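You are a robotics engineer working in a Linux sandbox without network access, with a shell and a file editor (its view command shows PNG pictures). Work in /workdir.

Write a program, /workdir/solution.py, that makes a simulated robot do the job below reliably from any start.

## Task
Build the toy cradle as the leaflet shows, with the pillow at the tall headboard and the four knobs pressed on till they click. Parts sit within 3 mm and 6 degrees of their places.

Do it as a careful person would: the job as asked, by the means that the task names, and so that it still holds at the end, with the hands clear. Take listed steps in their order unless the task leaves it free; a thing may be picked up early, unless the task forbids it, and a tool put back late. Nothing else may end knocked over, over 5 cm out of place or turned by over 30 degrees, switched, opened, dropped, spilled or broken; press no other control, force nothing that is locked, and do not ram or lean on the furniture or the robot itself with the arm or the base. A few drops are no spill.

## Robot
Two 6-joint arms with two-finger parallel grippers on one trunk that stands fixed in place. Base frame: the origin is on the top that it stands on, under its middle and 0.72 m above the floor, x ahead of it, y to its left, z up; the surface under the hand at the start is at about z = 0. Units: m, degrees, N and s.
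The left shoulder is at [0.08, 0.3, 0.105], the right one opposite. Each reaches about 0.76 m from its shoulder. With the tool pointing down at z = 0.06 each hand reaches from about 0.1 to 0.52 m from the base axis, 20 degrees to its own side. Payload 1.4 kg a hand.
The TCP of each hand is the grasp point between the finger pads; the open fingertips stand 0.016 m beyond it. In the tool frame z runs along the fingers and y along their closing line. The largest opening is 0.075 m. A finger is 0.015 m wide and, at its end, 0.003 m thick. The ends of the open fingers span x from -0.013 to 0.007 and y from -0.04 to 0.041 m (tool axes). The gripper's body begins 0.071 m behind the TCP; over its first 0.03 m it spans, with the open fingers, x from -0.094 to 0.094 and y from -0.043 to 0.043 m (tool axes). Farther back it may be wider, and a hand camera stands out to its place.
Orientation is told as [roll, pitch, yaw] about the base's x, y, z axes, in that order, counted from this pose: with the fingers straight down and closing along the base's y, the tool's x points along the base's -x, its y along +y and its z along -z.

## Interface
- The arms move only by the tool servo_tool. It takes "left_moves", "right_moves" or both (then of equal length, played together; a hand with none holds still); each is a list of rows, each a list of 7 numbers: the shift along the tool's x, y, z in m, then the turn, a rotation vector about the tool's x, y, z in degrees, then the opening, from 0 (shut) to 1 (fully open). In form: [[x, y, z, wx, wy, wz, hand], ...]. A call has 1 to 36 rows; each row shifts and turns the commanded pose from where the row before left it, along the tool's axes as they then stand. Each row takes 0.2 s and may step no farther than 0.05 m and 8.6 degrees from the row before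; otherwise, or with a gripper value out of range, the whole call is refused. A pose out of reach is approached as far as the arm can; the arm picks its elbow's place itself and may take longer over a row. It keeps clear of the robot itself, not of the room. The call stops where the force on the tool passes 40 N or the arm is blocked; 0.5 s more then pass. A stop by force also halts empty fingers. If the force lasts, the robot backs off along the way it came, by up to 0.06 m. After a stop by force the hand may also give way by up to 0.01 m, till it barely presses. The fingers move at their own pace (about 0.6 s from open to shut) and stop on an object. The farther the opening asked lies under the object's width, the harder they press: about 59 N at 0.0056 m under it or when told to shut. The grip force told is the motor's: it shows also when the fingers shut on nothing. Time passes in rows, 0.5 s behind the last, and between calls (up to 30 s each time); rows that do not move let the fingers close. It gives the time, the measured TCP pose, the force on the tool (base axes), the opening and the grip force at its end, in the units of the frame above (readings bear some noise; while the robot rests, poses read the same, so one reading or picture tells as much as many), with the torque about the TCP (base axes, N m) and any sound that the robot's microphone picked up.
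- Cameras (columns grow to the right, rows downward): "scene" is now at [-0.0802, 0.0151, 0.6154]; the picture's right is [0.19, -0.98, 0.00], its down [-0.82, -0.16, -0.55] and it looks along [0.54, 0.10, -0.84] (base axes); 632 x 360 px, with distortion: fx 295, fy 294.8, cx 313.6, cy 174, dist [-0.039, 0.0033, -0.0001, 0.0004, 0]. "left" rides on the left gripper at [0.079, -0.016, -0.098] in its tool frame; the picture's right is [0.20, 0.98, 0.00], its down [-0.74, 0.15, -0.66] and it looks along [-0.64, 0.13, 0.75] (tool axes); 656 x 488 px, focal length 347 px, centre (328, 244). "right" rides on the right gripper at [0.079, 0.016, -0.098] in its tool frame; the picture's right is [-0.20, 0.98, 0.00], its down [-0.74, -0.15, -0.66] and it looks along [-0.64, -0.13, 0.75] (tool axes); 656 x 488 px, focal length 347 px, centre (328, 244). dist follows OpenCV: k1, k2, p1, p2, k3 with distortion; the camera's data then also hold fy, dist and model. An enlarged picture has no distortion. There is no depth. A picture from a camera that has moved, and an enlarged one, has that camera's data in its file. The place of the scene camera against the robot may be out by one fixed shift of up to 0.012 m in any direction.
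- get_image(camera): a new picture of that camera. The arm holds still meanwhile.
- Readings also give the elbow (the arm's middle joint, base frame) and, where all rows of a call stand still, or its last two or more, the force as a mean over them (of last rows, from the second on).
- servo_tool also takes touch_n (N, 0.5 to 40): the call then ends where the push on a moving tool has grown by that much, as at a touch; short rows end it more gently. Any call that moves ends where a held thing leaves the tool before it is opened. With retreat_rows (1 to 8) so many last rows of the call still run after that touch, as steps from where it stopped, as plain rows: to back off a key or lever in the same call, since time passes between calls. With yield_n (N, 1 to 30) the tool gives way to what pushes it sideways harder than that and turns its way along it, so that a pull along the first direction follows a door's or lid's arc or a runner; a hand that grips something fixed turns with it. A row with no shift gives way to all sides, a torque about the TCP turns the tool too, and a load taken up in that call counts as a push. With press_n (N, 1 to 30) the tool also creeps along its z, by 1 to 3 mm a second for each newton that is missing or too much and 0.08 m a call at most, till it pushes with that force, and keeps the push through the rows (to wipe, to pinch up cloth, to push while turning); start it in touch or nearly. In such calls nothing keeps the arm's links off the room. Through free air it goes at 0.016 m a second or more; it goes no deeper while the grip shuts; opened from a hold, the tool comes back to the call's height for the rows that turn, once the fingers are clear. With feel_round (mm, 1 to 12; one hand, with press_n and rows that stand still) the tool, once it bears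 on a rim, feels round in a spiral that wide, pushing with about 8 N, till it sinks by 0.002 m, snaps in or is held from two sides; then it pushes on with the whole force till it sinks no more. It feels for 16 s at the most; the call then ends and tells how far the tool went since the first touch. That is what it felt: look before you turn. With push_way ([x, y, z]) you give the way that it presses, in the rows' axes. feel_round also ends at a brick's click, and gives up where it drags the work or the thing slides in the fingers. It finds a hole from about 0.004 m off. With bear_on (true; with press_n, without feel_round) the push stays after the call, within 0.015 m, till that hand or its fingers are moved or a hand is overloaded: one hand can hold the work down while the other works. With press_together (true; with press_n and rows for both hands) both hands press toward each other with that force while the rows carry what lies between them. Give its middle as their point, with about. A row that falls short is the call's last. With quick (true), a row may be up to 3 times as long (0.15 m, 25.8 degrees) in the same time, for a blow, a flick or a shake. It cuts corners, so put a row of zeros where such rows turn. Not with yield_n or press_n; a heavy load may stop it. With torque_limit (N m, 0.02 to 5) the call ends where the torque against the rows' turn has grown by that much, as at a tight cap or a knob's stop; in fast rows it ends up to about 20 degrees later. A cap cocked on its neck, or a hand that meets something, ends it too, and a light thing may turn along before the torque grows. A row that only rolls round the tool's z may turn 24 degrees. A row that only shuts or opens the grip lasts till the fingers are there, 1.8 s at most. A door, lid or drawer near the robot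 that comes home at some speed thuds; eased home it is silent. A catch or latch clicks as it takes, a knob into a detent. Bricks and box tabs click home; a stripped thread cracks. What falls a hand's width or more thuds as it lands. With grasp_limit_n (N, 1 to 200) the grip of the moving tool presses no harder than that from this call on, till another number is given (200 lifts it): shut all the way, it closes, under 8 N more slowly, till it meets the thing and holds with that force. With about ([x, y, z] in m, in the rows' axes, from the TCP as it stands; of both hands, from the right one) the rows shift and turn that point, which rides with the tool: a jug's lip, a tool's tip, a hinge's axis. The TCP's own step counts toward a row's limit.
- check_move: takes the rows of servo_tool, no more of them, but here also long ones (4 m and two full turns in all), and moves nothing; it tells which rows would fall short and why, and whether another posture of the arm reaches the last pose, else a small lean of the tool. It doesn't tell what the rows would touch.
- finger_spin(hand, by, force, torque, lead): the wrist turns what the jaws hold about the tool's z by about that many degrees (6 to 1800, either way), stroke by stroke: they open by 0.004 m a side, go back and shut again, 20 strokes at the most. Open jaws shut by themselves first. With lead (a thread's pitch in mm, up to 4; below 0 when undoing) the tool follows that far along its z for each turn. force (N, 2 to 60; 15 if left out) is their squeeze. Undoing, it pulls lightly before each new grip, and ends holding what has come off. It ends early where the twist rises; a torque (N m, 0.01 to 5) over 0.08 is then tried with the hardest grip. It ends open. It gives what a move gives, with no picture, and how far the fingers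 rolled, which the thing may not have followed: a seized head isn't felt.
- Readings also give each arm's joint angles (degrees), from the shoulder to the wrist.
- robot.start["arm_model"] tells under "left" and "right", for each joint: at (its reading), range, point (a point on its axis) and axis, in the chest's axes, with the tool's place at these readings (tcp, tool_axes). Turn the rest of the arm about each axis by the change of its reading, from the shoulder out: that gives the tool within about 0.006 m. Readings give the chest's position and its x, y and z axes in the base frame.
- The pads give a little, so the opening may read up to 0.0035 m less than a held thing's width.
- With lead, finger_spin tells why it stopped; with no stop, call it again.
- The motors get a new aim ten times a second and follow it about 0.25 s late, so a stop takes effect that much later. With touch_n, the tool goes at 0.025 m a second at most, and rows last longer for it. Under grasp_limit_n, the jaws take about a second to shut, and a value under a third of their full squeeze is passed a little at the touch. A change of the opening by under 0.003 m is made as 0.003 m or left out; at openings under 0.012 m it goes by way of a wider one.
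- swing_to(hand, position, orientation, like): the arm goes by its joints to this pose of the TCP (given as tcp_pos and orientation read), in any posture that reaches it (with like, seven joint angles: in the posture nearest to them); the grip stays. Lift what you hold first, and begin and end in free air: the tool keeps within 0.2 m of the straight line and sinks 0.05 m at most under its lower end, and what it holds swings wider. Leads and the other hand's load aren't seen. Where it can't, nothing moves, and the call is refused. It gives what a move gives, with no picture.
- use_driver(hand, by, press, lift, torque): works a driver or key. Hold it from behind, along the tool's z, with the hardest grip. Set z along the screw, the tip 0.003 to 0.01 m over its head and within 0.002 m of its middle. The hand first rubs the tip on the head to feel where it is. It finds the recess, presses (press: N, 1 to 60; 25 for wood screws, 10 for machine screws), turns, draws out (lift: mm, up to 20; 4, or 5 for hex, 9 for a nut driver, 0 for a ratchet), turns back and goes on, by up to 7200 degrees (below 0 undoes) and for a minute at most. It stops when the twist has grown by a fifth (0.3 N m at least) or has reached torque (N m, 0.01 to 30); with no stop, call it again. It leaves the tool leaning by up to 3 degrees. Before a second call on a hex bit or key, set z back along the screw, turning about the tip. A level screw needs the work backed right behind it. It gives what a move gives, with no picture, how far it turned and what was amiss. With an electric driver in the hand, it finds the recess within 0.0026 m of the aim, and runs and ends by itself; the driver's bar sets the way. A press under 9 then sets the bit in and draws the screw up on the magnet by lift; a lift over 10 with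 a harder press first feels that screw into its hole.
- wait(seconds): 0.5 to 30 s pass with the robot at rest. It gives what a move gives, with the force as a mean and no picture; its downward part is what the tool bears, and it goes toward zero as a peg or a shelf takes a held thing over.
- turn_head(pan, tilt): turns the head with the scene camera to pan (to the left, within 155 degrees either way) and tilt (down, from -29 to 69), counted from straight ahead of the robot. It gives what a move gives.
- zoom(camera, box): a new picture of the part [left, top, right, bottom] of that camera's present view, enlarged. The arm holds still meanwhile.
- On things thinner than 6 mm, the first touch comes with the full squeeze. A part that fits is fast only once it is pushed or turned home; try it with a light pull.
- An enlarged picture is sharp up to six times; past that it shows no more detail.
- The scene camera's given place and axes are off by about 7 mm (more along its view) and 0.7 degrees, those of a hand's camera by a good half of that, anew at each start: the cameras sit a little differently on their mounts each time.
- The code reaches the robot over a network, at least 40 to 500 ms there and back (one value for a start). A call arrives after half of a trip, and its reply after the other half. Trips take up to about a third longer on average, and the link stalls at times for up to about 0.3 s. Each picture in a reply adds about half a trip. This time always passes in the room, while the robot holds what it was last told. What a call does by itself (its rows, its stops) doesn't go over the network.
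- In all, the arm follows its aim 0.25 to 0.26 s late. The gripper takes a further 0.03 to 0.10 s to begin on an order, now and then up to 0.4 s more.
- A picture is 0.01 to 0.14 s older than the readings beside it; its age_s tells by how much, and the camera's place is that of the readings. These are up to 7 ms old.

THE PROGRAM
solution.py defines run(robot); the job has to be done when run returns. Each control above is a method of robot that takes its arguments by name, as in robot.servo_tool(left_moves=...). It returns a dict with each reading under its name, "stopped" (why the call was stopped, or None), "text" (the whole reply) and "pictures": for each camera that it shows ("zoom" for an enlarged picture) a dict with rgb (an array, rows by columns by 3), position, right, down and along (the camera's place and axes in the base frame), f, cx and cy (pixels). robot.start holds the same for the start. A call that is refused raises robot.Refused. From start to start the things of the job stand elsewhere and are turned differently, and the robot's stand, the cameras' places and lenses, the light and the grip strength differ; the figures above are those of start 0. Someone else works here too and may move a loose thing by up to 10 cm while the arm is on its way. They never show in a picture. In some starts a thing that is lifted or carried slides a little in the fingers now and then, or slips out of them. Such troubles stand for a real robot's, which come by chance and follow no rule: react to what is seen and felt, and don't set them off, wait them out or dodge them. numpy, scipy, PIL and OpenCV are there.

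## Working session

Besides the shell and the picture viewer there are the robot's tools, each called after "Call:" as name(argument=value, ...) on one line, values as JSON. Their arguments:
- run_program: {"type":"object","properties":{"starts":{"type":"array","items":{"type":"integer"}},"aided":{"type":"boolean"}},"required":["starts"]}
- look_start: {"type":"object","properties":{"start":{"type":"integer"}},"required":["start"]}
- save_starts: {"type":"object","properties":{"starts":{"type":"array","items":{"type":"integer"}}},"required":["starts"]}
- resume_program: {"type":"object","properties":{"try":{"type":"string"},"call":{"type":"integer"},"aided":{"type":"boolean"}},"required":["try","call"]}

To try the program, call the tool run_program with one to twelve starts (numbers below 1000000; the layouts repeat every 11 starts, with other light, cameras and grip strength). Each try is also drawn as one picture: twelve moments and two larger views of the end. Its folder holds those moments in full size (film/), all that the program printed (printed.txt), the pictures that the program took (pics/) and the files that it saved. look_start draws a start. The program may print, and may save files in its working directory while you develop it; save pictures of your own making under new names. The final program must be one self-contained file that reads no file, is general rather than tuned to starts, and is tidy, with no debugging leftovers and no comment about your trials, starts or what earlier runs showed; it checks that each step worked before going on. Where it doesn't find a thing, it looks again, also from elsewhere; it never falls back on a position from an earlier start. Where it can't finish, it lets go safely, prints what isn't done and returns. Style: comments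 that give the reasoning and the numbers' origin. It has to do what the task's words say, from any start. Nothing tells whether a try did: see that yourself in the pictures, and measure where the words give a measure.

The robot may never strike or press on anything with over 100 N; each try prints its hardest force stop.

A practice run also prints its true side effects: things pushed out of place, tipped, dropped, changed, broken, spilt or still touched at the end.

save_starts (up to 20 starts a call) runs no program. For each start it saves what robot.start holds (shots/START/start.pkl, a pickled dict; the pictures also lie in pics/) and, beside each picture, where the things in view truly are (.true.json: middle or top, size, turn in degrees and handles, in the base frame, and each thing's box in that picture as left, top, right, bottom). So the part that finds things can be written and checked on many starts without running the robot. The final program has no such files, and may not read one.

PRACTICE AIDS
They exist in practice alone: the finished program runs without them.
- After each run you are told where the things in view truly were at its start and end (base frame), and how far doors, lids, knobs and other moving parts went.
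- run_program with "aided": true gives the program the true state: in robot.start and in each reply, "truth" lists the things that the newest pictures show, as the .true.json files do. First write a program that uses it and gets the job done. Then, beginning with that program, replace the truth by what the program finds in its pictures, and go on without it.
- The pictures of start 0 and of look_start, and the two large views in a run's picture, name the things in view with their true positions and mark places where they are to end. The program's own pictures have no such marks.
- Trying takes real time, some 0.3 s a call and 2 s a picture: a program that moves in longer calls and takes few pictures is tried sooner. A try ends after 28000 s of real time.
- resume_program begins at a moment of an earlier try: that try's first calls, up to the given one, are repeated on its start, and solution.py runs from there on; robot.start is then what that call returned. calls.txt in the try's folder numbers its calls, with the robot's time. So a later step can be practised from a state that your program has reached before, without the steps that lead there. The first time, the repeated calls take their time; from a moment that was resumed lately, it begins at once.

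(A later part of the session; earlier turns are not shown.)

```bash
cd /workdir && cat src/a_base.py src/b_shapes.py
```

```text
import contextlib
import itertools
import math

import cv2
import numpy as np
from scipy.spatial import ConvexHull
from scipy.spatial.transform import Rotation

MM = 0.001
DEG = math.pi / 180


# ---------------------------------------------------------------- poses

def rot(vector):
    return cv2.Rodrigues(np.asarray(vector, float))[0]


def rotvec(matrix):
    return Rotation.from_matrix(matrix).as_rotvec()


def rx(angle):
    return rot([angle * DEG, 0, 0])


def ry(angle):
    return rot([0, angle * DEG, 0])


def rz(angle):
    return rot([0, 0, angle * DEG])


def frame(axes=np.eye(3), origin=(0, 0, 0)):
    pose = np.eye(4)
    pose[:3, :3], pose[:3, 3] = axes, origin
    return pose


def shift(x=0.0, y=0.0, z=0.0):
    return frame(origin=(x, y, z))


def inv(pose):
    return frame(pose[:3, :3].T, -pose[:3, :3].T @ pose[:3, 3])


def apply(pose, points):
    return np.asarray(points) @ pose[:3, :3].T + pose[:3, 3]


def twist(pose):
    """A small pose as six numbers: its shift and its rotation vector."""
    return np.r_[pose[:3, 3], rotvec(pose[:3, :3])]


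def untwist(six):
    return frame(rot(six[3:]), six[:3])


def adjoint(pose):
    """Turns a twist about `pose` into one about the frame that the pose is given in."""
    axes = pose[:3, :3]
    return np.block([[axes, np.cross(pose[:3, 3], axes.T).T], [np.zeros((3, 3)), axes]])


def blend(start, end, part):
    return start @ untwist(part * twist(inv(start) @ end))


def norm(vector):
    return float(np.linalg.norm(vector))


def heading(vector):
    return math.atan2(vector[1], vector[0]) / DEG


def lean(pose):
    """Degrees between a pose's z and the vertical."""
    return math.acos(np.clip(pose[2, 2], -1, 1)) / DEG


def spread(mm, degrees):
    """Standard deviations of a twist, from mm and degrees (one number or three)."""
    return np.r_[np.ones(3) * mm * MM, np.ones(3) * degrees * DEG]


# ---------------------------------------------------------------- the arms

# Lengths, the forearm's built-in bend and the joint ranges are those of robot.start["arm_model"].
SIDE = {"left": 1, "right": -1}
UPPER_ARM, FOREARM, WRIST, BEND, SHOULDER_OUT = 0.264, 0.25224, 0.074, 13.76, 0.02
WRIST_IN_TOOL = np.array([-0.044, 0, -0.1663])
RANGES = np.array([[-148, 173], [-88, 118], [2, 175], [-88, 88], [2, 178], [-118, 118]])
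DOWN = np.diag([-1.0, 1, -1])


def arm_base(hand):
    return np.array([0.06, 0.3 * SIDE[hand], 0.1053])


def forward(hand, joints):
    side = SIDE[hand]
    a, b, c, d, e, f = joints
    slopes = np.array([b, b + c - BEND, b + c + d]) * DEG
    links = np.array([UPPER_ARM, FOREARM, WRIST])
    plane = rz(-side * a)
    wrist = arm_base(hand) + plane @ [SHOULDER_OUT + links @ np.sin(slopes), 0, links @ np.cos(slopes)]
    axes = plane @ ry(b + c + d - 180) @ rx(side * (e - 90)) @ rz(side * f) @ DOWN
    return frame(axes, wrist - axes @ WRIST_IN_TOOL)


def inverse(hand, pose):
    """Elbow-up joint angles for a tool pose; the arm stretched toward it if it is too far."""
    side = SIDE[hand]
    wrist = apply(pose, WRIST_IN_TOOL) - arm_base(hand)
    bearing = heading(wrist)
    m = rz(-bearing) @ pose[:3, :3] @ DOWN
    roll = math.asin(min(1, max(-1, -m[1, 2])))
    pitch, spin = math.atan2(m[0, 2], m[2, 2]), math.atan2(m[1, 0], m[1, 1])
    out = math.hypot(wrist[0], wrist[1]) - SHOULDER_OUT + WRIST * math.sin(pitch)
    up = wrist[2] + WRIST * math.cos(pitch)
    k = min(1, max(-1, (out * out + up * up - UPPER_ARM ** 2 - FOREARM ** 2) / (2 * UPPER_ARM * FOREARM)))
    b = (math.atan2(out, up) - math.atan2(FOREARM * math.sqrt(1 - k * k), UPPER_ARM + FOREARM * k)) / DEG
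    c = math.acos(k) / DEG + BEND
    return np.array([-side * bearing, b, c, pitch / DEG + 180 - b - c, 90 + side * roll / DEG, side * spin / DEG])


def leeway(joints):
    """Degrees to the nearest joint end; an elbow within 20 degrees of straight counts as one."""
    return min((joints - RANGES[:, 0]).min(), (RANGES[:, 1] - joints).min(), joints[2] - BEND - 20)


def tool(origin, yaw=0.0, tilt=0.0):
    """Tool pose with the camera looking toward `yaw` and the fingers tilted that way from straight down."""
    return frame(rz(yaw) @ ry(-tilt) @ DOWN, origin)


def camera_mount(hand):
    """The hand camera (right, down, along) in the tool frame, as the robot tells it."""
    side = SIDE[hand]
    axes = np.array([[0.2035 * side, 0.9792, 0], [-0.739, 0.153 * side, -0.656], [-0.6425, 0.133 * side, 0.7548]])
    return frame(Rotation.from_matrix(axes.T).as_matrix(), [0.0787, -0.0167 * side, -0.097])


# ---------------------------------------------------------------- shapes

TABLE, WOOD, PINK, WHITE, BROWN, FOAM, BLUISH, DARK, HOLE, CREAM, DULL = range(11)


class Solid:
    """A convex piece of one colour, given by its corners in mm. Vague ones only hide and obstruct."""

    def __init__(self, corners, colour, vague=False):
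        hull = ConvexHull(np.asarray(corners, float) * MM)
        self.colour, self.vague = colour, vague
        self.corners = hull.points[hull.vertices]
        self.low, self.high, self.centre = hull.min_bound, hull.max_bound, self.corners.mean(0)
        self.radius = np.linalg.norm(self.corners - self.centre, axis=1).max()
        self.planes = np.unique(hull.equations.round(7), axis=0)
        face = np.repeat(np.arange(len(hull.simplices)), 3)
        other = hull.neighbors.ravel()
        ends = hull.simplices[:, [[1, 2], [2, 0], [0, 1]]].reshape(-1, 2)
        keep = (face < other) & ((hull.equations[face, :3] * hull.equations[other, :3]).sum(1) < 0.99999)
        self.edges = hull.points[ends[keep]]
        self.sides = np.stack([hull.equations[face[keep]], hull.equations[other[keep]]], 1)
        # Points along the edges, about 4 mm apart (more on large pieces), to test for collisions.
        spacing = max(4 * MM, self.radius / 15)
        points = np.vstack([np.linspace(a, b, 2 + int(2 * norm(b - a) / spacing)) for a, b in self.edges])
        self.skin = points[np.unique(np.floor(points / spacing), axis=0, return_index=True)[1]]

    def detail(self):
        """Whether this is a mere peg or hole."""
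        return self.colour == HOLE or self.colour == WOOD and self.radius < 0.05

    def outline(self, eye):
        """The edges between a face that the eye sees and one that it doesn't."""
        facing = self.sides @ np.r_[eye, 1] > 0
        return self.edges[facing[:, 0] != facing[:, 1]]

    def entry(self, eye, rays):
        """How far along each unit ray the solid begins (inf on a miss)."""
        found = np.full(len(rays), np.inf)
        to_centre = self.centre - eye
        near = np.flatnonzero(to_centre @ to_centre - (rays @ to_centre) ** 2 < self.radius ** 2)
        if len(near):
            rate = rays[near] @ self.planes[:, :3].T + 1e-12
            cross = -(self.planes @ np.r_[eye, 1]) / rate
            first, last = np.where(rate < 0, cross, -np.inf).max(1), np.where(rate > 0, cross, np.inf).min(1)
            found[near] = np.where((first < last) & (first > 0), first, np.inf)
        return found

    def gap(self, points):
        """A lower bound on each point's distance to the solid (negative inside)."""
        return (points @ self.planes[:, :3].T + self.planes[:, 3]).max(1)


def block(centre, size, colour, bevel=0.0, vague=False, rounded=False):
    """A box standing on `centre`, with its edges taken off by `bevel`, or rounded to that radius."""
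    signs = np.array([[x, y, z] for x in (-1, 1) for y in (-1, 1) for z in (-1, 1)])
    ways = signs[1:] > 0 if rounded else np.eye(3)
    corners = [signs * (np.array(size) / 2 - bevel * (1 - way / norm(way))) for way in ways]
    return Solid(np.vstack(corners) + centre + [0, 0, size[2] / 2], colour, vague)


def turned(profile, colour, x=0.0, y=0.0):
    """A convex turned piece from (radius, height) pairs."""
    angles = np.arange(32) * math.pi / 16
    return Solid([[x + r * math.cos(a), y + r * math.sin(a), z] for r, z in profile for a in angles], colour)


def slab(outline, x, thickness, colour, vague=False):
    """A plate across x, from the (y, z) corners of one half."""
    return Solid([[x + s * thickness / 2, t * y, z] for y, z in outline for s in (-1, 1) for t in (-1, 1)],
                 colour, vague)


def hole(radius, x, y, z):
    return turned([(radius, z), (radius, z + 0.02)], HOLE, x, y)


def pegs(y, top):
    """The 8 mm peg under a post or spindle and the 6.6 mm peg on it; both end in a chamfer."""
    return [turned([(2.8, -11), (4, -9.8), (4, 0)], WOOD, 0, y),
            turned([(3.3, 66), (3.3, top - 1.1), (2.2, top)], WOOD, 0, y)]


def end_board(outline):
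    posts = [block((0, y, 0), (14, 14, 66), WHITE, 0.6) for y in (-45, 45)]
    return posts + pegs(-45, 85) + pegs(45, 85) + [slab(outline, 0, 7, WHITE)]


def finger(side):
    """A finger, a wedge with its pad in the tool's plane y = 0: levels of (z, far x, inner y, outer y)."""
    levels = [(16, -5, 0, 2.7), (-11, -29, 0, 7.55), (-36, -55, 2, 18), (-44, -64, 2, 22), (-68, -96, 2, 24)]
    return [Solid([[x, side * y, z] for z, far, inner, outer in levels[k:k + 2] for x in (5.5, far)
                   for y in (inner, outer)], DARK, vague=k > 0) for k in range(4)]


# All sizes in mm, measured in enlarged pictures. A part's origin is the middle of the face it rests
# on in the finished cradle, and its x runs along the cradle, toward the headboard.
HOLE_X, HOLE_Y = (-84, -28, 28, 84), 45
SHAPES = {
    "floor": [block((0, 0, 20.2), (192, 112, 15.8), WOOD)]
    + [slab([(78, 20), (78, 14), (60, 5), (40, 0)], x, 12, WOOD, vague=True) for x in (-68, 68)]
    + [hole(4.2, x, y, 36) for x in HOLE_X for y in (-HOLE_Y, HOLE_Y)],
    "holder": [block((0, 0, 0.2), (186, 120, 15.8), BROWN)],
    "headboard": end_board([(38, 7), (38, 54), (31, 68), (24, 77.5), (16, 82.5), (8, 85.3), (0, 86)]),
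    "footboard": end_board([(38, 7), (38, 53.5), (20, 55.3), (0, 56)]),
    "spindle": pegs(0, 74) + [turned([(7, 0), (7, 5), (5.3, 9)], PINK), turned([(5.3, 57), (7, 61), (7, 66)], PINK),
                              turned([(5.3, 9), (7.55, 22), (7.55, 44), (5.3, 57)], PINK)],
    "mattress": [block((0, 0, 0), (148, 58, 16), FOAM, 3.5, rounded=True),
                 block((53, 0, 16), (34, 46, 10), CREAM, 3.5, rounded=True)],
    "rail": [block((0, 0, 0.2), (190, 16.1, 9.8), WHITE)] + [hole(3.75, x, 0, 10) for x in HOLE_X],
    "knob": [turned([(8.45, 0), (8.45, 8)], PINK), turned([(8.3, 8), (10, 13.4), (10, 18.8), (8.8, 20.8), (4, 24)], PINK),
             hole(3.6, 0, 0, -0.02)],
    # An A3 sheet leaning back on a prop; the origin is the middle of its lower edge.
    "leaflet": [Solid([[x + t, y, z] for x, z in ((0, 0), (154, 258)) for y in (-210, 210) for t in (0, 1)], WHITE),
                Solid([[x, y, z] for x, z in ((6, 0), (156, 250), (193, 0)) for y in (-205, 205)], WHITE, vague=True)],
    "finger+": finger(1),
    "finger-": finger(-1),
    # The gripper's body, the wrist, and the camera on its boom.
    "palm": [block(centre, size, DARK, vague=True) for centre, size in (
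        ((-44, 0, -101), (104, 110, 35)), ((-44, 0, -210), (70, 70, 110)), ((30, 0, -135), (90, 50, 25)))]
    + [Solid([[x, y, z] for x, z in ((95, -80), (61, -110), (78, -131), (112, -100)) for y in (-40, 40)], DARK, vague=True)],
    "link": [block((0, 0, -30), (85, 85, 320), DARK, 15, vague=True)],
    "foot": [block((0, 0, 0), (110, 110, 130), DARK, 15, vague=True), block((0, 0, 0), (75, 200, 6), DARK, vague=True)],
    "mast": [block((-20, 0, 0), (110, 100, 45), DARK, 10, vague=True), block((-30, 0, 0), (80, 60, 300), DARK, vague=True)],
}


class Body:
    """Some solids at a pose."""

    def __init__(self, solids, pose):
        self.solids, self.pose = solids, pose

    def moved(self, move):
        return Body(self.solids, move @ self.pose)

    def corners(self):
        return apply(self.pose, np.vstack([solid.corners for solid in self.solids]))


MAST = Body(SHAPES["mast"], np.eye(4))


def skin(bodies):
    return np.vstack([apply(body.pose, solid.skin) for body in bodies for solid in body.solids if solid.colour != HOLE])


def clearance(points, bodies, enough):
    """The least distance from the points to the bodies, up to `enough`."""
    for body in bodies:
        corners = body.corners()
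        close = points[((points > corners.min(0) - enough) & (points < corners.max(0) + enough)).all(1)]
        own = apply(inv(body.pose), close)
        for solid in body.solids if len(own) else []:
            near = own[((own > solid.low - enough) & (own < solid.high + enough)).all(1)]
            if len(near) and solid.colour != HOLE:
                enough = min(enough, solid.gap(near).min())
        if enough < 0:
            break
    return enough


class Obstacles:
    def __init__(self, bodies):
        self.bodies, self.points = bodies, skin(bodies)

    def gap(self, load, poses, enough):
        """How near some bodies in the tool's frame come to the obstacles over these tool poses.

        Edges are tried against solids both ways round, as a peg can pierce a face between its edges.
        """
        own = skin(load)
        moved = np.vstack([apply(pose, own) for pose in poses])
        enough = clearance(moved, self.bodies, enough)
        near = self.points[((self.points > moved.min(0) - enough) & (self.points < moved.max(0) + enough)).all(1)]
        return enough if enough < 0 else clearance(np.vstack([apply(inv(pose), near) for pose in poses]), load, enough)


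def gripper(pose, width):
    return [Body(SHAPES["finger+"], pose @ shift(y=width / 2)), Body(SHAPES["finger-"], pose @ shift(y=-width / 2)),
            Body(SHAPES["palm"], pose)]


def links(hand, joints):
    """An arm's foot, upper arm and forearm."""
    plane = frame(rz(-SIDE[hand] * joints[0]), arm_base(hand)) @ shift(x=SHOULDER_OUT)
    upper = plane @ frame(ry(joints[1]))
    fore = upper @ frame(ry(joints[2] - BEND), (0, 0, UPPER_ARM))
    return [Body(SHAPES["foot"], shift(*arm_base(hand)[:2])), Body(SHAPES["link"], upper), Body(SHAPES["link"], fore)]


def cast(bodies, eye, rays):
    """Distance to the first solid on each unit ray, and its colour."""
    depth, colour = np.full(len(rays), np.inf), np.full(len(rays), TABLE)
    for body in bodies:
        own_eye, own_rays = apply(inv(body.pose), eye), rays @ body.pose[:3, :3]
        for solid in body.solids:
            entry = solid.entry(own_eye, own_rays)
            nearer = entry < depth
            depth[nearer], colour[nearer] = entry[nearer], solid.colour
    return depth, colour
```

```bash
cd /workdir && cat src/c_sight.py src/d_belief.py
```

```text
# ---------------------------------------------------------------- pictures

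# Hue as (log red/green, log blue/green), which shading hardly changes: each colour's mean, and how
# far it strays across and along the line from grey to it.
HUES = {TABLE: (-0.14, 0.095, 0.05, 0.09), FOAM: (-0.10, 0.04, 0.055, 0.09), WOOD: (0.20, -0.50, 0.055, 0.17),
        PINK: (0.44, -0.01, 0.09, 0.17), WHITE: (0.04, -0.10, 0.05, 0.10), BROWN: (0.33, -0.42, 0.06, 0.13),
        DARK: (0.03, -0.07, 0.06, 0.10), BLUISH: (-0.12, 0.05, 0.055, 0.09), CREAM: (0.04, -0.10, 0.05, 0.10), DULL: (0.06, -0.12, 0.06, 0.12)}
# The mattress has nearly the hue of the table's top, but is brighter or less blue, whatever the light.
PALENESS = np.array([1.5, -1.5, 1], np.float32)
# In shade, the mattress and its pillow are also told by what lies beside them: foam is paler than the
# top and bluer than all else, the pillow warmer than foam. Cues are (weights on the shades, least difference).
CUES = {FOAM: (BLUISH, [(PALENESS, 0.12), ([-1, 1, 0], 0.12)]), CREAM: (DULL, [([1, -1, 0], 0.08)])}


def step(value, width):
    return 0.5 + 0.5 * np.tanh(value / width)


def shades(rgb):
    """Hue and log brightness; the 8 keeps the grain of black pixels from counting as colour."""
    lifted = rgb + 8
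    return np.stack([np.log(lifted[..., 0] / lifted[..., 1]), np.log(lifted[..., 2] / lifted[..., 1]),
                     np.log(lifted.mean(-1))], -1)


def top_shade(shade):
    """The shade of the table's top, which is the only large blue area in any picture."""
    blueness = shade[..., 1] - shade[..., 0]
    return np.median(shade[blueness > np.percentile(blueness, 90) - 0.08], axis=0)


def colour_cast(picture):
    """The log gains on red, green and blue that light and camera put on a picture of the table."""
    u, v = top_shade(shades(cv2.GaussianBlur(picture["rgb"].astype(np.float32), (0, 0), 2)))[:2] - HUES[TABLE][:2]
    return np.clip([u, 0, v], -0.2, 0.2).astype(np.float32)


def lookup(image, pixels):
    flat = pixels.reshape(-1, 2)
    padded = np.zeros(((len(flat) // 512 + 1) * 512, 2), np.float32)
    padded[:len(flat)] = flat
    values = cv2.remap(image, padded.reshape(-1, 512, 2), None, cv2.INTER_LINEAR, borderMode=cv2.BORDER_REPLICATE)
    return values.reshape(len(padded), -1)[:len(flat)].reshape(pixels.shape[:-1] + image.shape[2:])


class Shot:
    """A picture without distortion or colour cast, and the pose of its camera."""

    def __init__(self, picture, pose, tint):
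        self.pose, self.f = pose, picture["f"]
        # Pixel (0, 0) has its middle at (0.5, 0.5) in the camera's data.
        self.middle = np.array([picture["cx"], picture["cy"]]) - 0.5
        rgb = cv2.GaussianBlur(picture["rgb"].astype(np.float32), (0, 0), 0.7)
        # Overexposed pixels are plain white under any cast.
        self.rgb = (rgb + 8) * np.exp(-tint * np.clip((255 - rgb[..., 1:2]) / 40, 0, 1)) - 8
        self.size = np.array(self.rgb.shape[1::-1])
        self.shades = shades(self.rgb)
        # Exposure differs from picture to picture, so brightness counts from that of the blue top.
        self.top = top_shade(self.shades[::2, ::2])
        if self.top[1] - self.top[0] < 0.08:
            self.top = np.r_[HUES[TABLE][:2], np.median(self.shades[..., 2])]
        self.maps = {}

    def project(self, points):
        local = apply(inv(self.pose), points)
        depth = np.maximum(local[..., 2:], 0.005)
        return local[..., :2] / depth * self.f + self.middle, depth[..., 0]

    def rays(self, pixels):
        local = np.c_[(np.atleast_2d(pixels) - self.middle) / self.f, np.ones(len(np.atleast_2d(pixels)))]
        return local / np.linalg.norm(local, axis=1)[:, None] @ self.pose[:3, :3].T

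    def at_height(self, pixels, z):
        rays, eye = self.rays(pixels), self.pose[:3, 3]
        return eye + rays * ((z - eye[2]) / np.minimum(rays[:, 2], -0.01))[:, None]

    def shows(self, pixels, border=0):
        return ((pixels > border) & (pixels < self.size - 1 - border)).all(-1)

    def likeness(self, colour, shade):
        """0 to 1: how well these shades suit a colour."""
        u, v, across, along = HUES[colour]
        way = np.array([u, v]) / math.hypot(u, v)
        du, dv, light = shade[..., 0] - u, shade[..., 1] - v, shade[..., 2] - self.top[2]
        off = ((du * way[0] + dv * way[1]) / along) ** 2 + ((du * way[1] - dv * way[0]) / across) ** 2
        hue = 1 / (1 + (off / 3) ** 2)
        if colour in (WHITE, CREAM):
            return hue * step(light + 0.15, 0.25)
        if colour == DARK:
            return hue * step(-0.15 - light, 0.25)
        if colour == FOAM:
            return hue * step((shade - self.top) @ PALENESS - 0.15, 0.3)
        return hue

    def map(self, colour, blur=0):
        if (colour, blur) not in self.maps:
            self.maps[colour, blur] = (cv2.GaussianBlur(self.map(colour), (0, 0), blur) if blur else
                                       self.likeness(colour, self.shades).astype(np.float32))
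        return self.maps[colour, blur]


class Marks:
    """Points along the visible outlines (`length` pixels) of some bodies, with outward normals and colours."""

    def __init__(self, shot, bodies, others, spacing=4.0, most=500):
        self.shot, eye = shot, shot.pose[:3, 3]
        ends, centres, colours, holes = [], [], [], []
        for body in bodies:
            own_eye = apply(inv(body.pose), eye)
            for solid in body.solids:
                if not solid.vague:
                    edges = apply(body.pose, solid.outline(own_eye))
                    ends.append(edges)
                    centres += [apply(body.pose, solid.centre)] * len(edges)
                    # A hole's rim is an edge of the face around it, with something darker beyond.
                    colours += [body.solids[0].colour if solid.colour == HOLE else solid.colour] * len(edges)
                    holes += [solid.colour == HOLE] * len(edges)
        ends = np.vstack(ends)
        pixels, depth = shot.project(ends)
        along = pixels[:, 1] - pixels[:, 0]
        length = np.linalg.norm(along, axis=1) * (depth.min(1) > 0.02)
        total = np.cumsum(length)
        spacing = max(spacing, total[-1] / 5000)
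        at = np.arange(spacing / 2, total[-1], spacing)
        edge = np.searchsorted(total, at)
        part = ((total[edge] - at) / length[edge])[:, None]
        points = ends[edge, 0] * part + ends[edge, 1] * (1 - part)
        pixels, depth = shot.project(points)
        normals = along[edge][:, ::-1] * [1, -1] / length[edge, None]
        normals *= np.sign(((pixels - shot.project(np.array(centres)[edge])[0]) * normals).sum(1))[:, None]
        colours, holes = np.array(colours)[edge], np.array(holes)[edge]
        keep = np.flatnonzero(shot.shows(pixels, 3))
        in_view, keep = len(keep) * spacing, keep[::1 + len(keep) // (3 * most)]
        # A mark counts if nothing hides it and another colour lies just beyond it.
        n, distance = len(keep), np.linalg.norm(points[keep] - eye, axis=1)
        probes = np.vstack([pixels[keep] + side * normals[keep] for side in (-0.3, 2.0)])
        hit, seen = cast(list(bodies) + list(others), eye, shot.rays(probes))
        own = np.where(holes[keep], HOLE, colours[keep])
        good = (seen[:n] == own) & (hit[:n] > distance - 0.004) & (seen[n:] != own)
        good &= (hit[n:] > distance - 0.003) | (seen[n:] != DARK)
        # Against anything but the top, foam is told by its hue alone, which also holds in the shade.
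        colours[keep[(own == FOAM) & (seen[n:] != TABLE)]] = BLUISH
        self.length, keep = in_view * good.sum() / max(n, 1), keep[good]
        keep = keep[::1 + len(keep) // most]
        self.points, self.colours, self.holes = points[keep], colours[keep], holes[keep]
        self.normals = normals[keep] * np.where(self.holes, -1, 1)[:, None]

    def __len__(self):
        return len(self.points)

    def contrast(self, points, blur):
        """For sets of moved marks: how much more of their colour lies inside than outside."""
        pixels = self.shot.project(points)[0]
        gain = np.zeros(pixels.shape[:-1])
        for colour in set(self.colours):
            mine, image = self.colours == colour, self.shot.map(colour, blur)
            out = self.normals[mine] * blur
            gain[:, mine] = lookup(image, pixels[:, mine] - out) - lookup(image, pixels[:, mine] + out)
        return gain * self.shot.shows(pixels)

    def edges(self, radius):
        """Candidate edges along each normal: their offsets in pixels, and how well each suits its mark."""
        shot = self.shot
        offsets = np.arange(-radius - 3, radius + 4)
        line = shot.project(self.points)[0][:, None] + offsets[:, None] * self.normals[:, None]
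        sideways = self.normals[:, None, ::-1] * [1, -1]
        rgb = sum(lookup(shot.rgb, line + k * sideways) for k in (-1, 0, 1)) / 3
        shade = shades(rgb)
        slope = np.linalg.norm(rgb[:, 2:] - rgb[:, :-2], axis=2)
        before, here, after = slope[:, 1:-3], slope[:, 2:-2], slope[:, 3:-1]
        peak = (here >= before) & (here > after)
        exact = offsets[3:-3] + 0.5 * (after - before) / np.maximum(2 * here - before - after, 1e-6) * peak
        inner, outer = (shade[:, :-6] + shade[:, 1:-5]) / 2, (shade[:, 6:] + shade[:, 5:-1]) / 2
        jump = (((inner - outer) * [1, 1, 0.6]) ** 2).sum(2)
        suits = np.zeros_like(jump)
        for colour in set(self.colours):
            mine = self.colours == colour
            inside, outside = shot.likeness(colour, inner[mine]), shot.likeness(colour, outer[mine])
            suits[mine] = np.sqrt(inside) * (1 - 0.7 * outside * ~self.holes[mine, None])
            if colour in CUES:
                hue, cues = CUES[colour]
                differ = np.max([step((inner - outer)[mine] @ weights - least, least) for weights, least in cues], axis=0)
                suits[mine] = np.maximum(suits[mine], np.sqrt(shot.likeness(hue, inner[mine])) * differ)
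        suits[self.holes] *= step(inner[self.holes, :, 2] - outer[self.holes, :, 2] - 0.1, 0.08)
        return exact, peak * suits * jump / (jump + 0.1 ** 2)


class Fit:
    """Moves bodies together till their outlines lie on the edges in a shot.

    The move is a twist about `anchor` with the covariance `prior`. Afterwards `pose` is the moved
    anchor, `support` the share of marks that found an edge, `surprise` the move in standard
    deviations, and `information` and `pull` what the picture alone says about a further twist.
    """

    def __init__(self, shot, bodies, others, anchor, prior):
        self.shot, self.bodies, self.others, self.anchor = shot, bodies, others, anchor
        self.prior = prior + np.diag(spread(0.05, 0.02) ** 2)
        self.twist, self.support, self.surprise = np.zeros(6), 0.0, 0.0
        self.search()
        for radius in (6, 3, 2):
            self.settle(radius)

    @property
    def pose(self):
        return self.anchor @ untwist(self.twist)

    def score(self):
        return self.support - 0.05 * max(0, self.surprise - 4)

    def beats(self, other):
        """Whether this fit needs a far less unlikely move, or explains more of the outline without hiding the rest."""
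        if other.surprise > max(4, self.surprise + 1) and self.support > max(0.8, other.support - 0.03):
            return True
        return (len(self.marks) >= 35 and self.score() > max(0.65, other.score() + 0.04 + 4 / len(self.marks))
                and (other.score() < 0.5 or self.support * self.marks.length > 1.05 * other.support * other.marks.length))

    def moved(self):
        return [body.moved(self.pose @ inv(self.anchor)) for body in self.bodies]

    def search(self):
        """A shrinking cloud of random moves finds the right valley on blurred colour maps."""
        random = np.random.default_rng(0)
        marks = Marks(self.shot, self.bodies, self.others, spacing=5, most=160)
        local, stiffness = apply(inv(self.anchor), marks.points), np.linalg.inv(self.prior)
        cloud = self.prior
        for _ in range(10 if len(marks) > 5 else 0):
            twists = self.twist + random.standard_normal((300, 6)) @ np.linalg.cholesky(cloud).T
            turns = Rotation.from_rotvec(twists[:, 3:]).as_matrix()
            points = apply(self.anchor, local @ turns.transpose(0, 2, 1) + twists[:, None, :3])
            scatter = np.percentile((self.shot.project(points[:40])[0] * marks.normals).sum(2).std(0), 75)
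            if scatter < 1.2:
                break
            score = marks.contrast(points, 2 ** int(np.clip(math.log2(scatter), 1, 4))).mean(1)
            best = twists[np.argsort(0.002 * (twists @ stiffness * twists).sum(1) - score)[:30]]
            self.twist, cloud = best.mean(0), 0.25 * cloud + 0.9 * np.cov(best.T)

    def settle(self, radius):
        """Weighted least squares on the edges within `radius` pixels, trusting nearer ones more and more."""
        shot, here = self.shot, self.pose
        self.marks = marks = Marks(shot, self.moved(), self.others)
        if len(marks) < 8:
            self.support = 0.0
            return
        pixels, depth = shot.project(marks.points)
        local = apply(inv(here), marks.points)
        rates = [((shot.project(apply(here @ untwist(1e-5 * axis), local))[0] - pixels) * marks.normals).sum(1) / 1e-5
                 for axis in np.eye(6)]
        # A third of a pixel for the picture and 0.15 mm for the shapes. Blur and glare also move all
        # edges in or out alike, which would pass for distance; that is a seventh unknown.
        noise = np.hypot(0.35, 0.15 * MM * shot.f / depth)
        rates = np.array(rates + [0.6 * noise]).T
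        offsets, suits = marks.edges(radius)
        stiffness, change = np.eye(7), np.zeros(7)
        stiffness[:6, :6] = np.linalg.inv(self.prior)
        for width in np.geomspace(radius / 2, 0.5, 7):
            miss = offsets - (rates @ change)[:, None]
            votes = suits * np.exp(-0.5 * miss ** 2 / (width ** 2 + noise ** 2)[:, None])
            strength = votes.sum(1)
            aim = (votes * offsets).sum(1) / (strength + 1e-9)
            # Neighbouring marks err together, so four count as one.
            weighted = rates.T * strength / (strength + 0.15) / noise ** 2 / 4
            information, pull = weighted @ rates, weighted @ aim
            change = np.linalg.solve(information + stiffness, pull - stiffness @ np.r_[self.twist, 0])
        share = information[:6, 6] / (information[6, 6] + 1)
        self.information = information[:6, :6] - np.outer(share, information[6, :6])
        self.pull = pull[:6] - share * pull[6] - self.information @ change[:6]
        self.twist = twist(untwist(self.twist) @ untwist(change[:6]))
        self.surprise = math.sqrt(self.twist @ stiffness[:6, :6] @ self.twist)
        self.hits = strength > 0.15
        self.support = float(self.hits.mean())

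    def shows_holes(self):
        holes = self.hits[self.marks.holes]
        return len(holes) > 4 and holes.mean() > 0.6

    def exposed(self, points):
        """The share of these points that are in the picture and that no other thing hides."""
        pixels, eye = self.shot.project(points)[0], self.shot.pose[:3, 3]
        free = cast(self.others, eye, self.shot.rays(pixels))[0] > np.linalg.norm(points - eye, axis=1) - 2 * MM
        return (free & self.shot.shows(pixels)).mean()

    def fill(self):
        """How much of the area that the bodies should show has their colour."""
        shot, bodies = self.shot, self.moved()
        corners = np.clip(shot.project(np.vstack([body.corners() for body in bodies]))[0], 0, shot.size - 1)
        pixels = np.random.default_rng(0).uniform(corners.min(0), corners.max(0), (1500, 2))
        eye, rays = shot.pose[:3, 3], shot.rays(pixels)
        depth, colours = cast(bodies, eye, rays)
        seen = (depth < cast(self.others, eye, rays)[0]) & (colours != HOLE)
        colours[colours == FOAM] = BLUISH
        votes = [lookup(shot.map(colour), pixels[seen & (colours == colour)]) for colour in set(colours[seen])]
        return float((np.concatenate(votes) > 0.2).mean()) if votes else 0.0


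# ---------------------------------------------------------------- what is known, and how well

class Belief:
    """One Kalman filter over all poses and calibrations. A pose errs by a twist in its own frame."""

    def __init__(self):
        self.value, self.slot, self.covariance = {}, {}, np.zeros((0, 0))

    def set(self, name, value, variance):
        if name not in self.slot:
            self.slot[name] = len(self.covariance) + np.arange(len(variance))
            self.covariance = np.pad(self.covariance, (0, len(variance)))
        self.value[name] = value
        self.loosen(name, variance, keep=0)

    def loosen(self, name, variance, keep=1.0):
        slot = self.slot[name]
        self.covariance[slot] *= keep
        self.covariance[:, slot] *= keep
        self.covariance[np.ix_(slot, slot)] += variance

    @staticmethod
    def nudged(value, change):
        return value + change if value.ndim == 1 else value @ untwist(change)

    def rates(self, function, names):
        """How the pose that `function` gives twists with each unknown."""
        rates, back = np.zeros((6, len(self.covariance))), inv(function())
        for name in set(names):
            value, slot = self.value[name], self.slot[name]
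            for column, axis in zip(slot, np.eye(len(slot))):
                self.value[name] = self.nudged(value, 1e-5 * axis)
                rates[:, column] = twist(back @ function()) / 1e-5
            self.value[name] = value
        return rates

    def doubt(self, function, names):
        rates = self.rates(function, names)
        return rates @ self.covariance @ rates.T

    def observe(self, function, names, fit):
        """Takes in a fit of the pose that `function` gives; repeated, as first errors are large."""
        # However many pixels agree, one picture is not trusted to better than this.
        damping = np.linalg.inv(np.eye(6) + fit.information @ np.diag(spread(0.1, 0.08) ** 2))
        information, pull = damping @ fit.information, damping @ fit.pull
        seen, start, change = inv(fit.shot.pose) @ fit.pose, dict(self.value), np.zeros(len(self.covariance))
        for _ in range(3 if norm(fit.twist[3:]) > DEG else 1):
            rates = self.rates(function, names)
            reach = self.covariance @ rates.T
            gain = reach @ np.linalg.inv(np.eye(6) + information @ rates @ reach)
            change = gain @ (pull - information @ (twist(inv(seen) @ function()) - rates @ change))
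            self.value = {name: self.nudged(value, change[self.slot[name]]) for name, value in start.items()}
        shrunk = self.covariance - gain @ information @ reach.T
        self.covariance = (shrunk + shrunk.T) / 2


class Placed:
    """Something with an uncertain pose, in the room or on its parent."""

    def __init__(self, belief, parent, local, sigma):
        self.belief = belief
        self.put(parent, local, sigma)

    def put(self, parent, local, sigma):
        self.parent = parent
        self.belief.set(self, untwist(twist(local)), np.zeros((6, 6)))
        self.loosen(sigma)

    def loosen(self, sigma):
        """Adds doubt along the parent's axes, turning about the pivot."""
        local = self.belief.value[self]
        carry = adjoint(inv(local) @ shift(*self.pivot()))
        self.belief.loosen(self, carry @ np.diag(sigma ** 2) @ carry.T)

    def pivot(self):
        return self.local()[:3, 3]

    def local(self):
        return self.belief.value[self]

    def pose(self):
        return self.parent.pose() @ self.local() if self.parent else self.local()

    def names(self):
        return [self] + (self.parent.names() if self.parent else [])


class Thing(Placed):
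    """A part, the cradle's floor, the holder or a leaflet.

    `seat` is the place in the cradle that it has taken. Once a part has been lost it counts as `strayed`;
    `lost_at` is its last known pose, and `haunts` are the (parent, pose) pairs that it may have dropped back into.
    """

    def __init__(self, belief, kind, parent, local, sigma):
        self.kind, self.solids, self.found, self.seat, self.grip = kind, SHAPES[kind], parent is not None, None, None
        self.strayed, self.lost_at, self.haunts = False, None, [(parent, local)] if parent else []
        super().__init__(belief, parent, local, sigma)

    def known(self):
        return self.found and (not isinstance(self.parent, Thing) or self.parent.found)

    def held(self):
        return isinstance(self.parent, Arm)

    def colour(self):
        return next(solid.colour for solid in self.solids if not solid.detail())

    def lies(self):
        return lean(self.pose()) > 45

    def pivot(self):
        """A held part turns in the pinch, and a fallen one rocks about its middle."""
        if self.held():
            return PINCH
        return self.body().corners().mean(0) if self.parent is None and self.strayed else super().pivot()

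    def body(self):
        return Body(self.solids, self.pose())


class Camera(Placed):
    def __init__(self, robot, name, belief, parent, local, sigma):
        super().__init__(belief, parent, local, sigma)
        self.robot, self.name, self.lens = robot, name, robot.start["pictures"][name]
        self.size, self.tint = np.array(self.lens["rgb"].shape[1::-1]), colour_cast(self.lens)

    def whole(self):
        """The scene camera's lens distorts, but not in an enlargement, even of the whole view."""
        if self.parent:
            return Shot(self.robot.get_image(camera=self.name)["pictures"][self.name], self.pose(), self.tint)
        return self.zoom(np.zeros(2), self.size)

    def zoom(self, low, high):
        reply = self.robot.zoom(camera=self.name, box=[float(edge) for edge in (*low, *high)])
        return Shot(reply["pictures"]["zoom"], self.pose(), self.tint)

    def close_up(self, points, margin):
        """A picture of these points and `margin` around them, enlarged at most the six times that stay sharp."""
        local = apply(inv(self.pose()), points)
        flat = local[:, :2] / np.maximum(local[:, 2:], 0.02)
        square = np.minimum((flat ** 2).sum(1, keepdims=True), 2)
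        k1, k2 = self.lens.get("dist", (0, 0))[:2]
        pixels = flat * (1 + k1 * square + k2 * square ** 2) * self.lens["f"] + [self.lens["cx"], self.lens["cy"]]
        pixels = np.clip(pixels, 0, self.size)
        span = np.ptp(pixels, axis=0) + 2 * margin * self.lens["f"] / max(local[:, 2].mean(), 0.05)
        half = self.size / 2 * np.clip((span / self.size).max(), 1 / 6, 1)
        middle = np.clip((pixels.min(0) + pixels.max(0)) / 2, half, self.size - half)
        return self.zoom(middle - half, middle + half)
```

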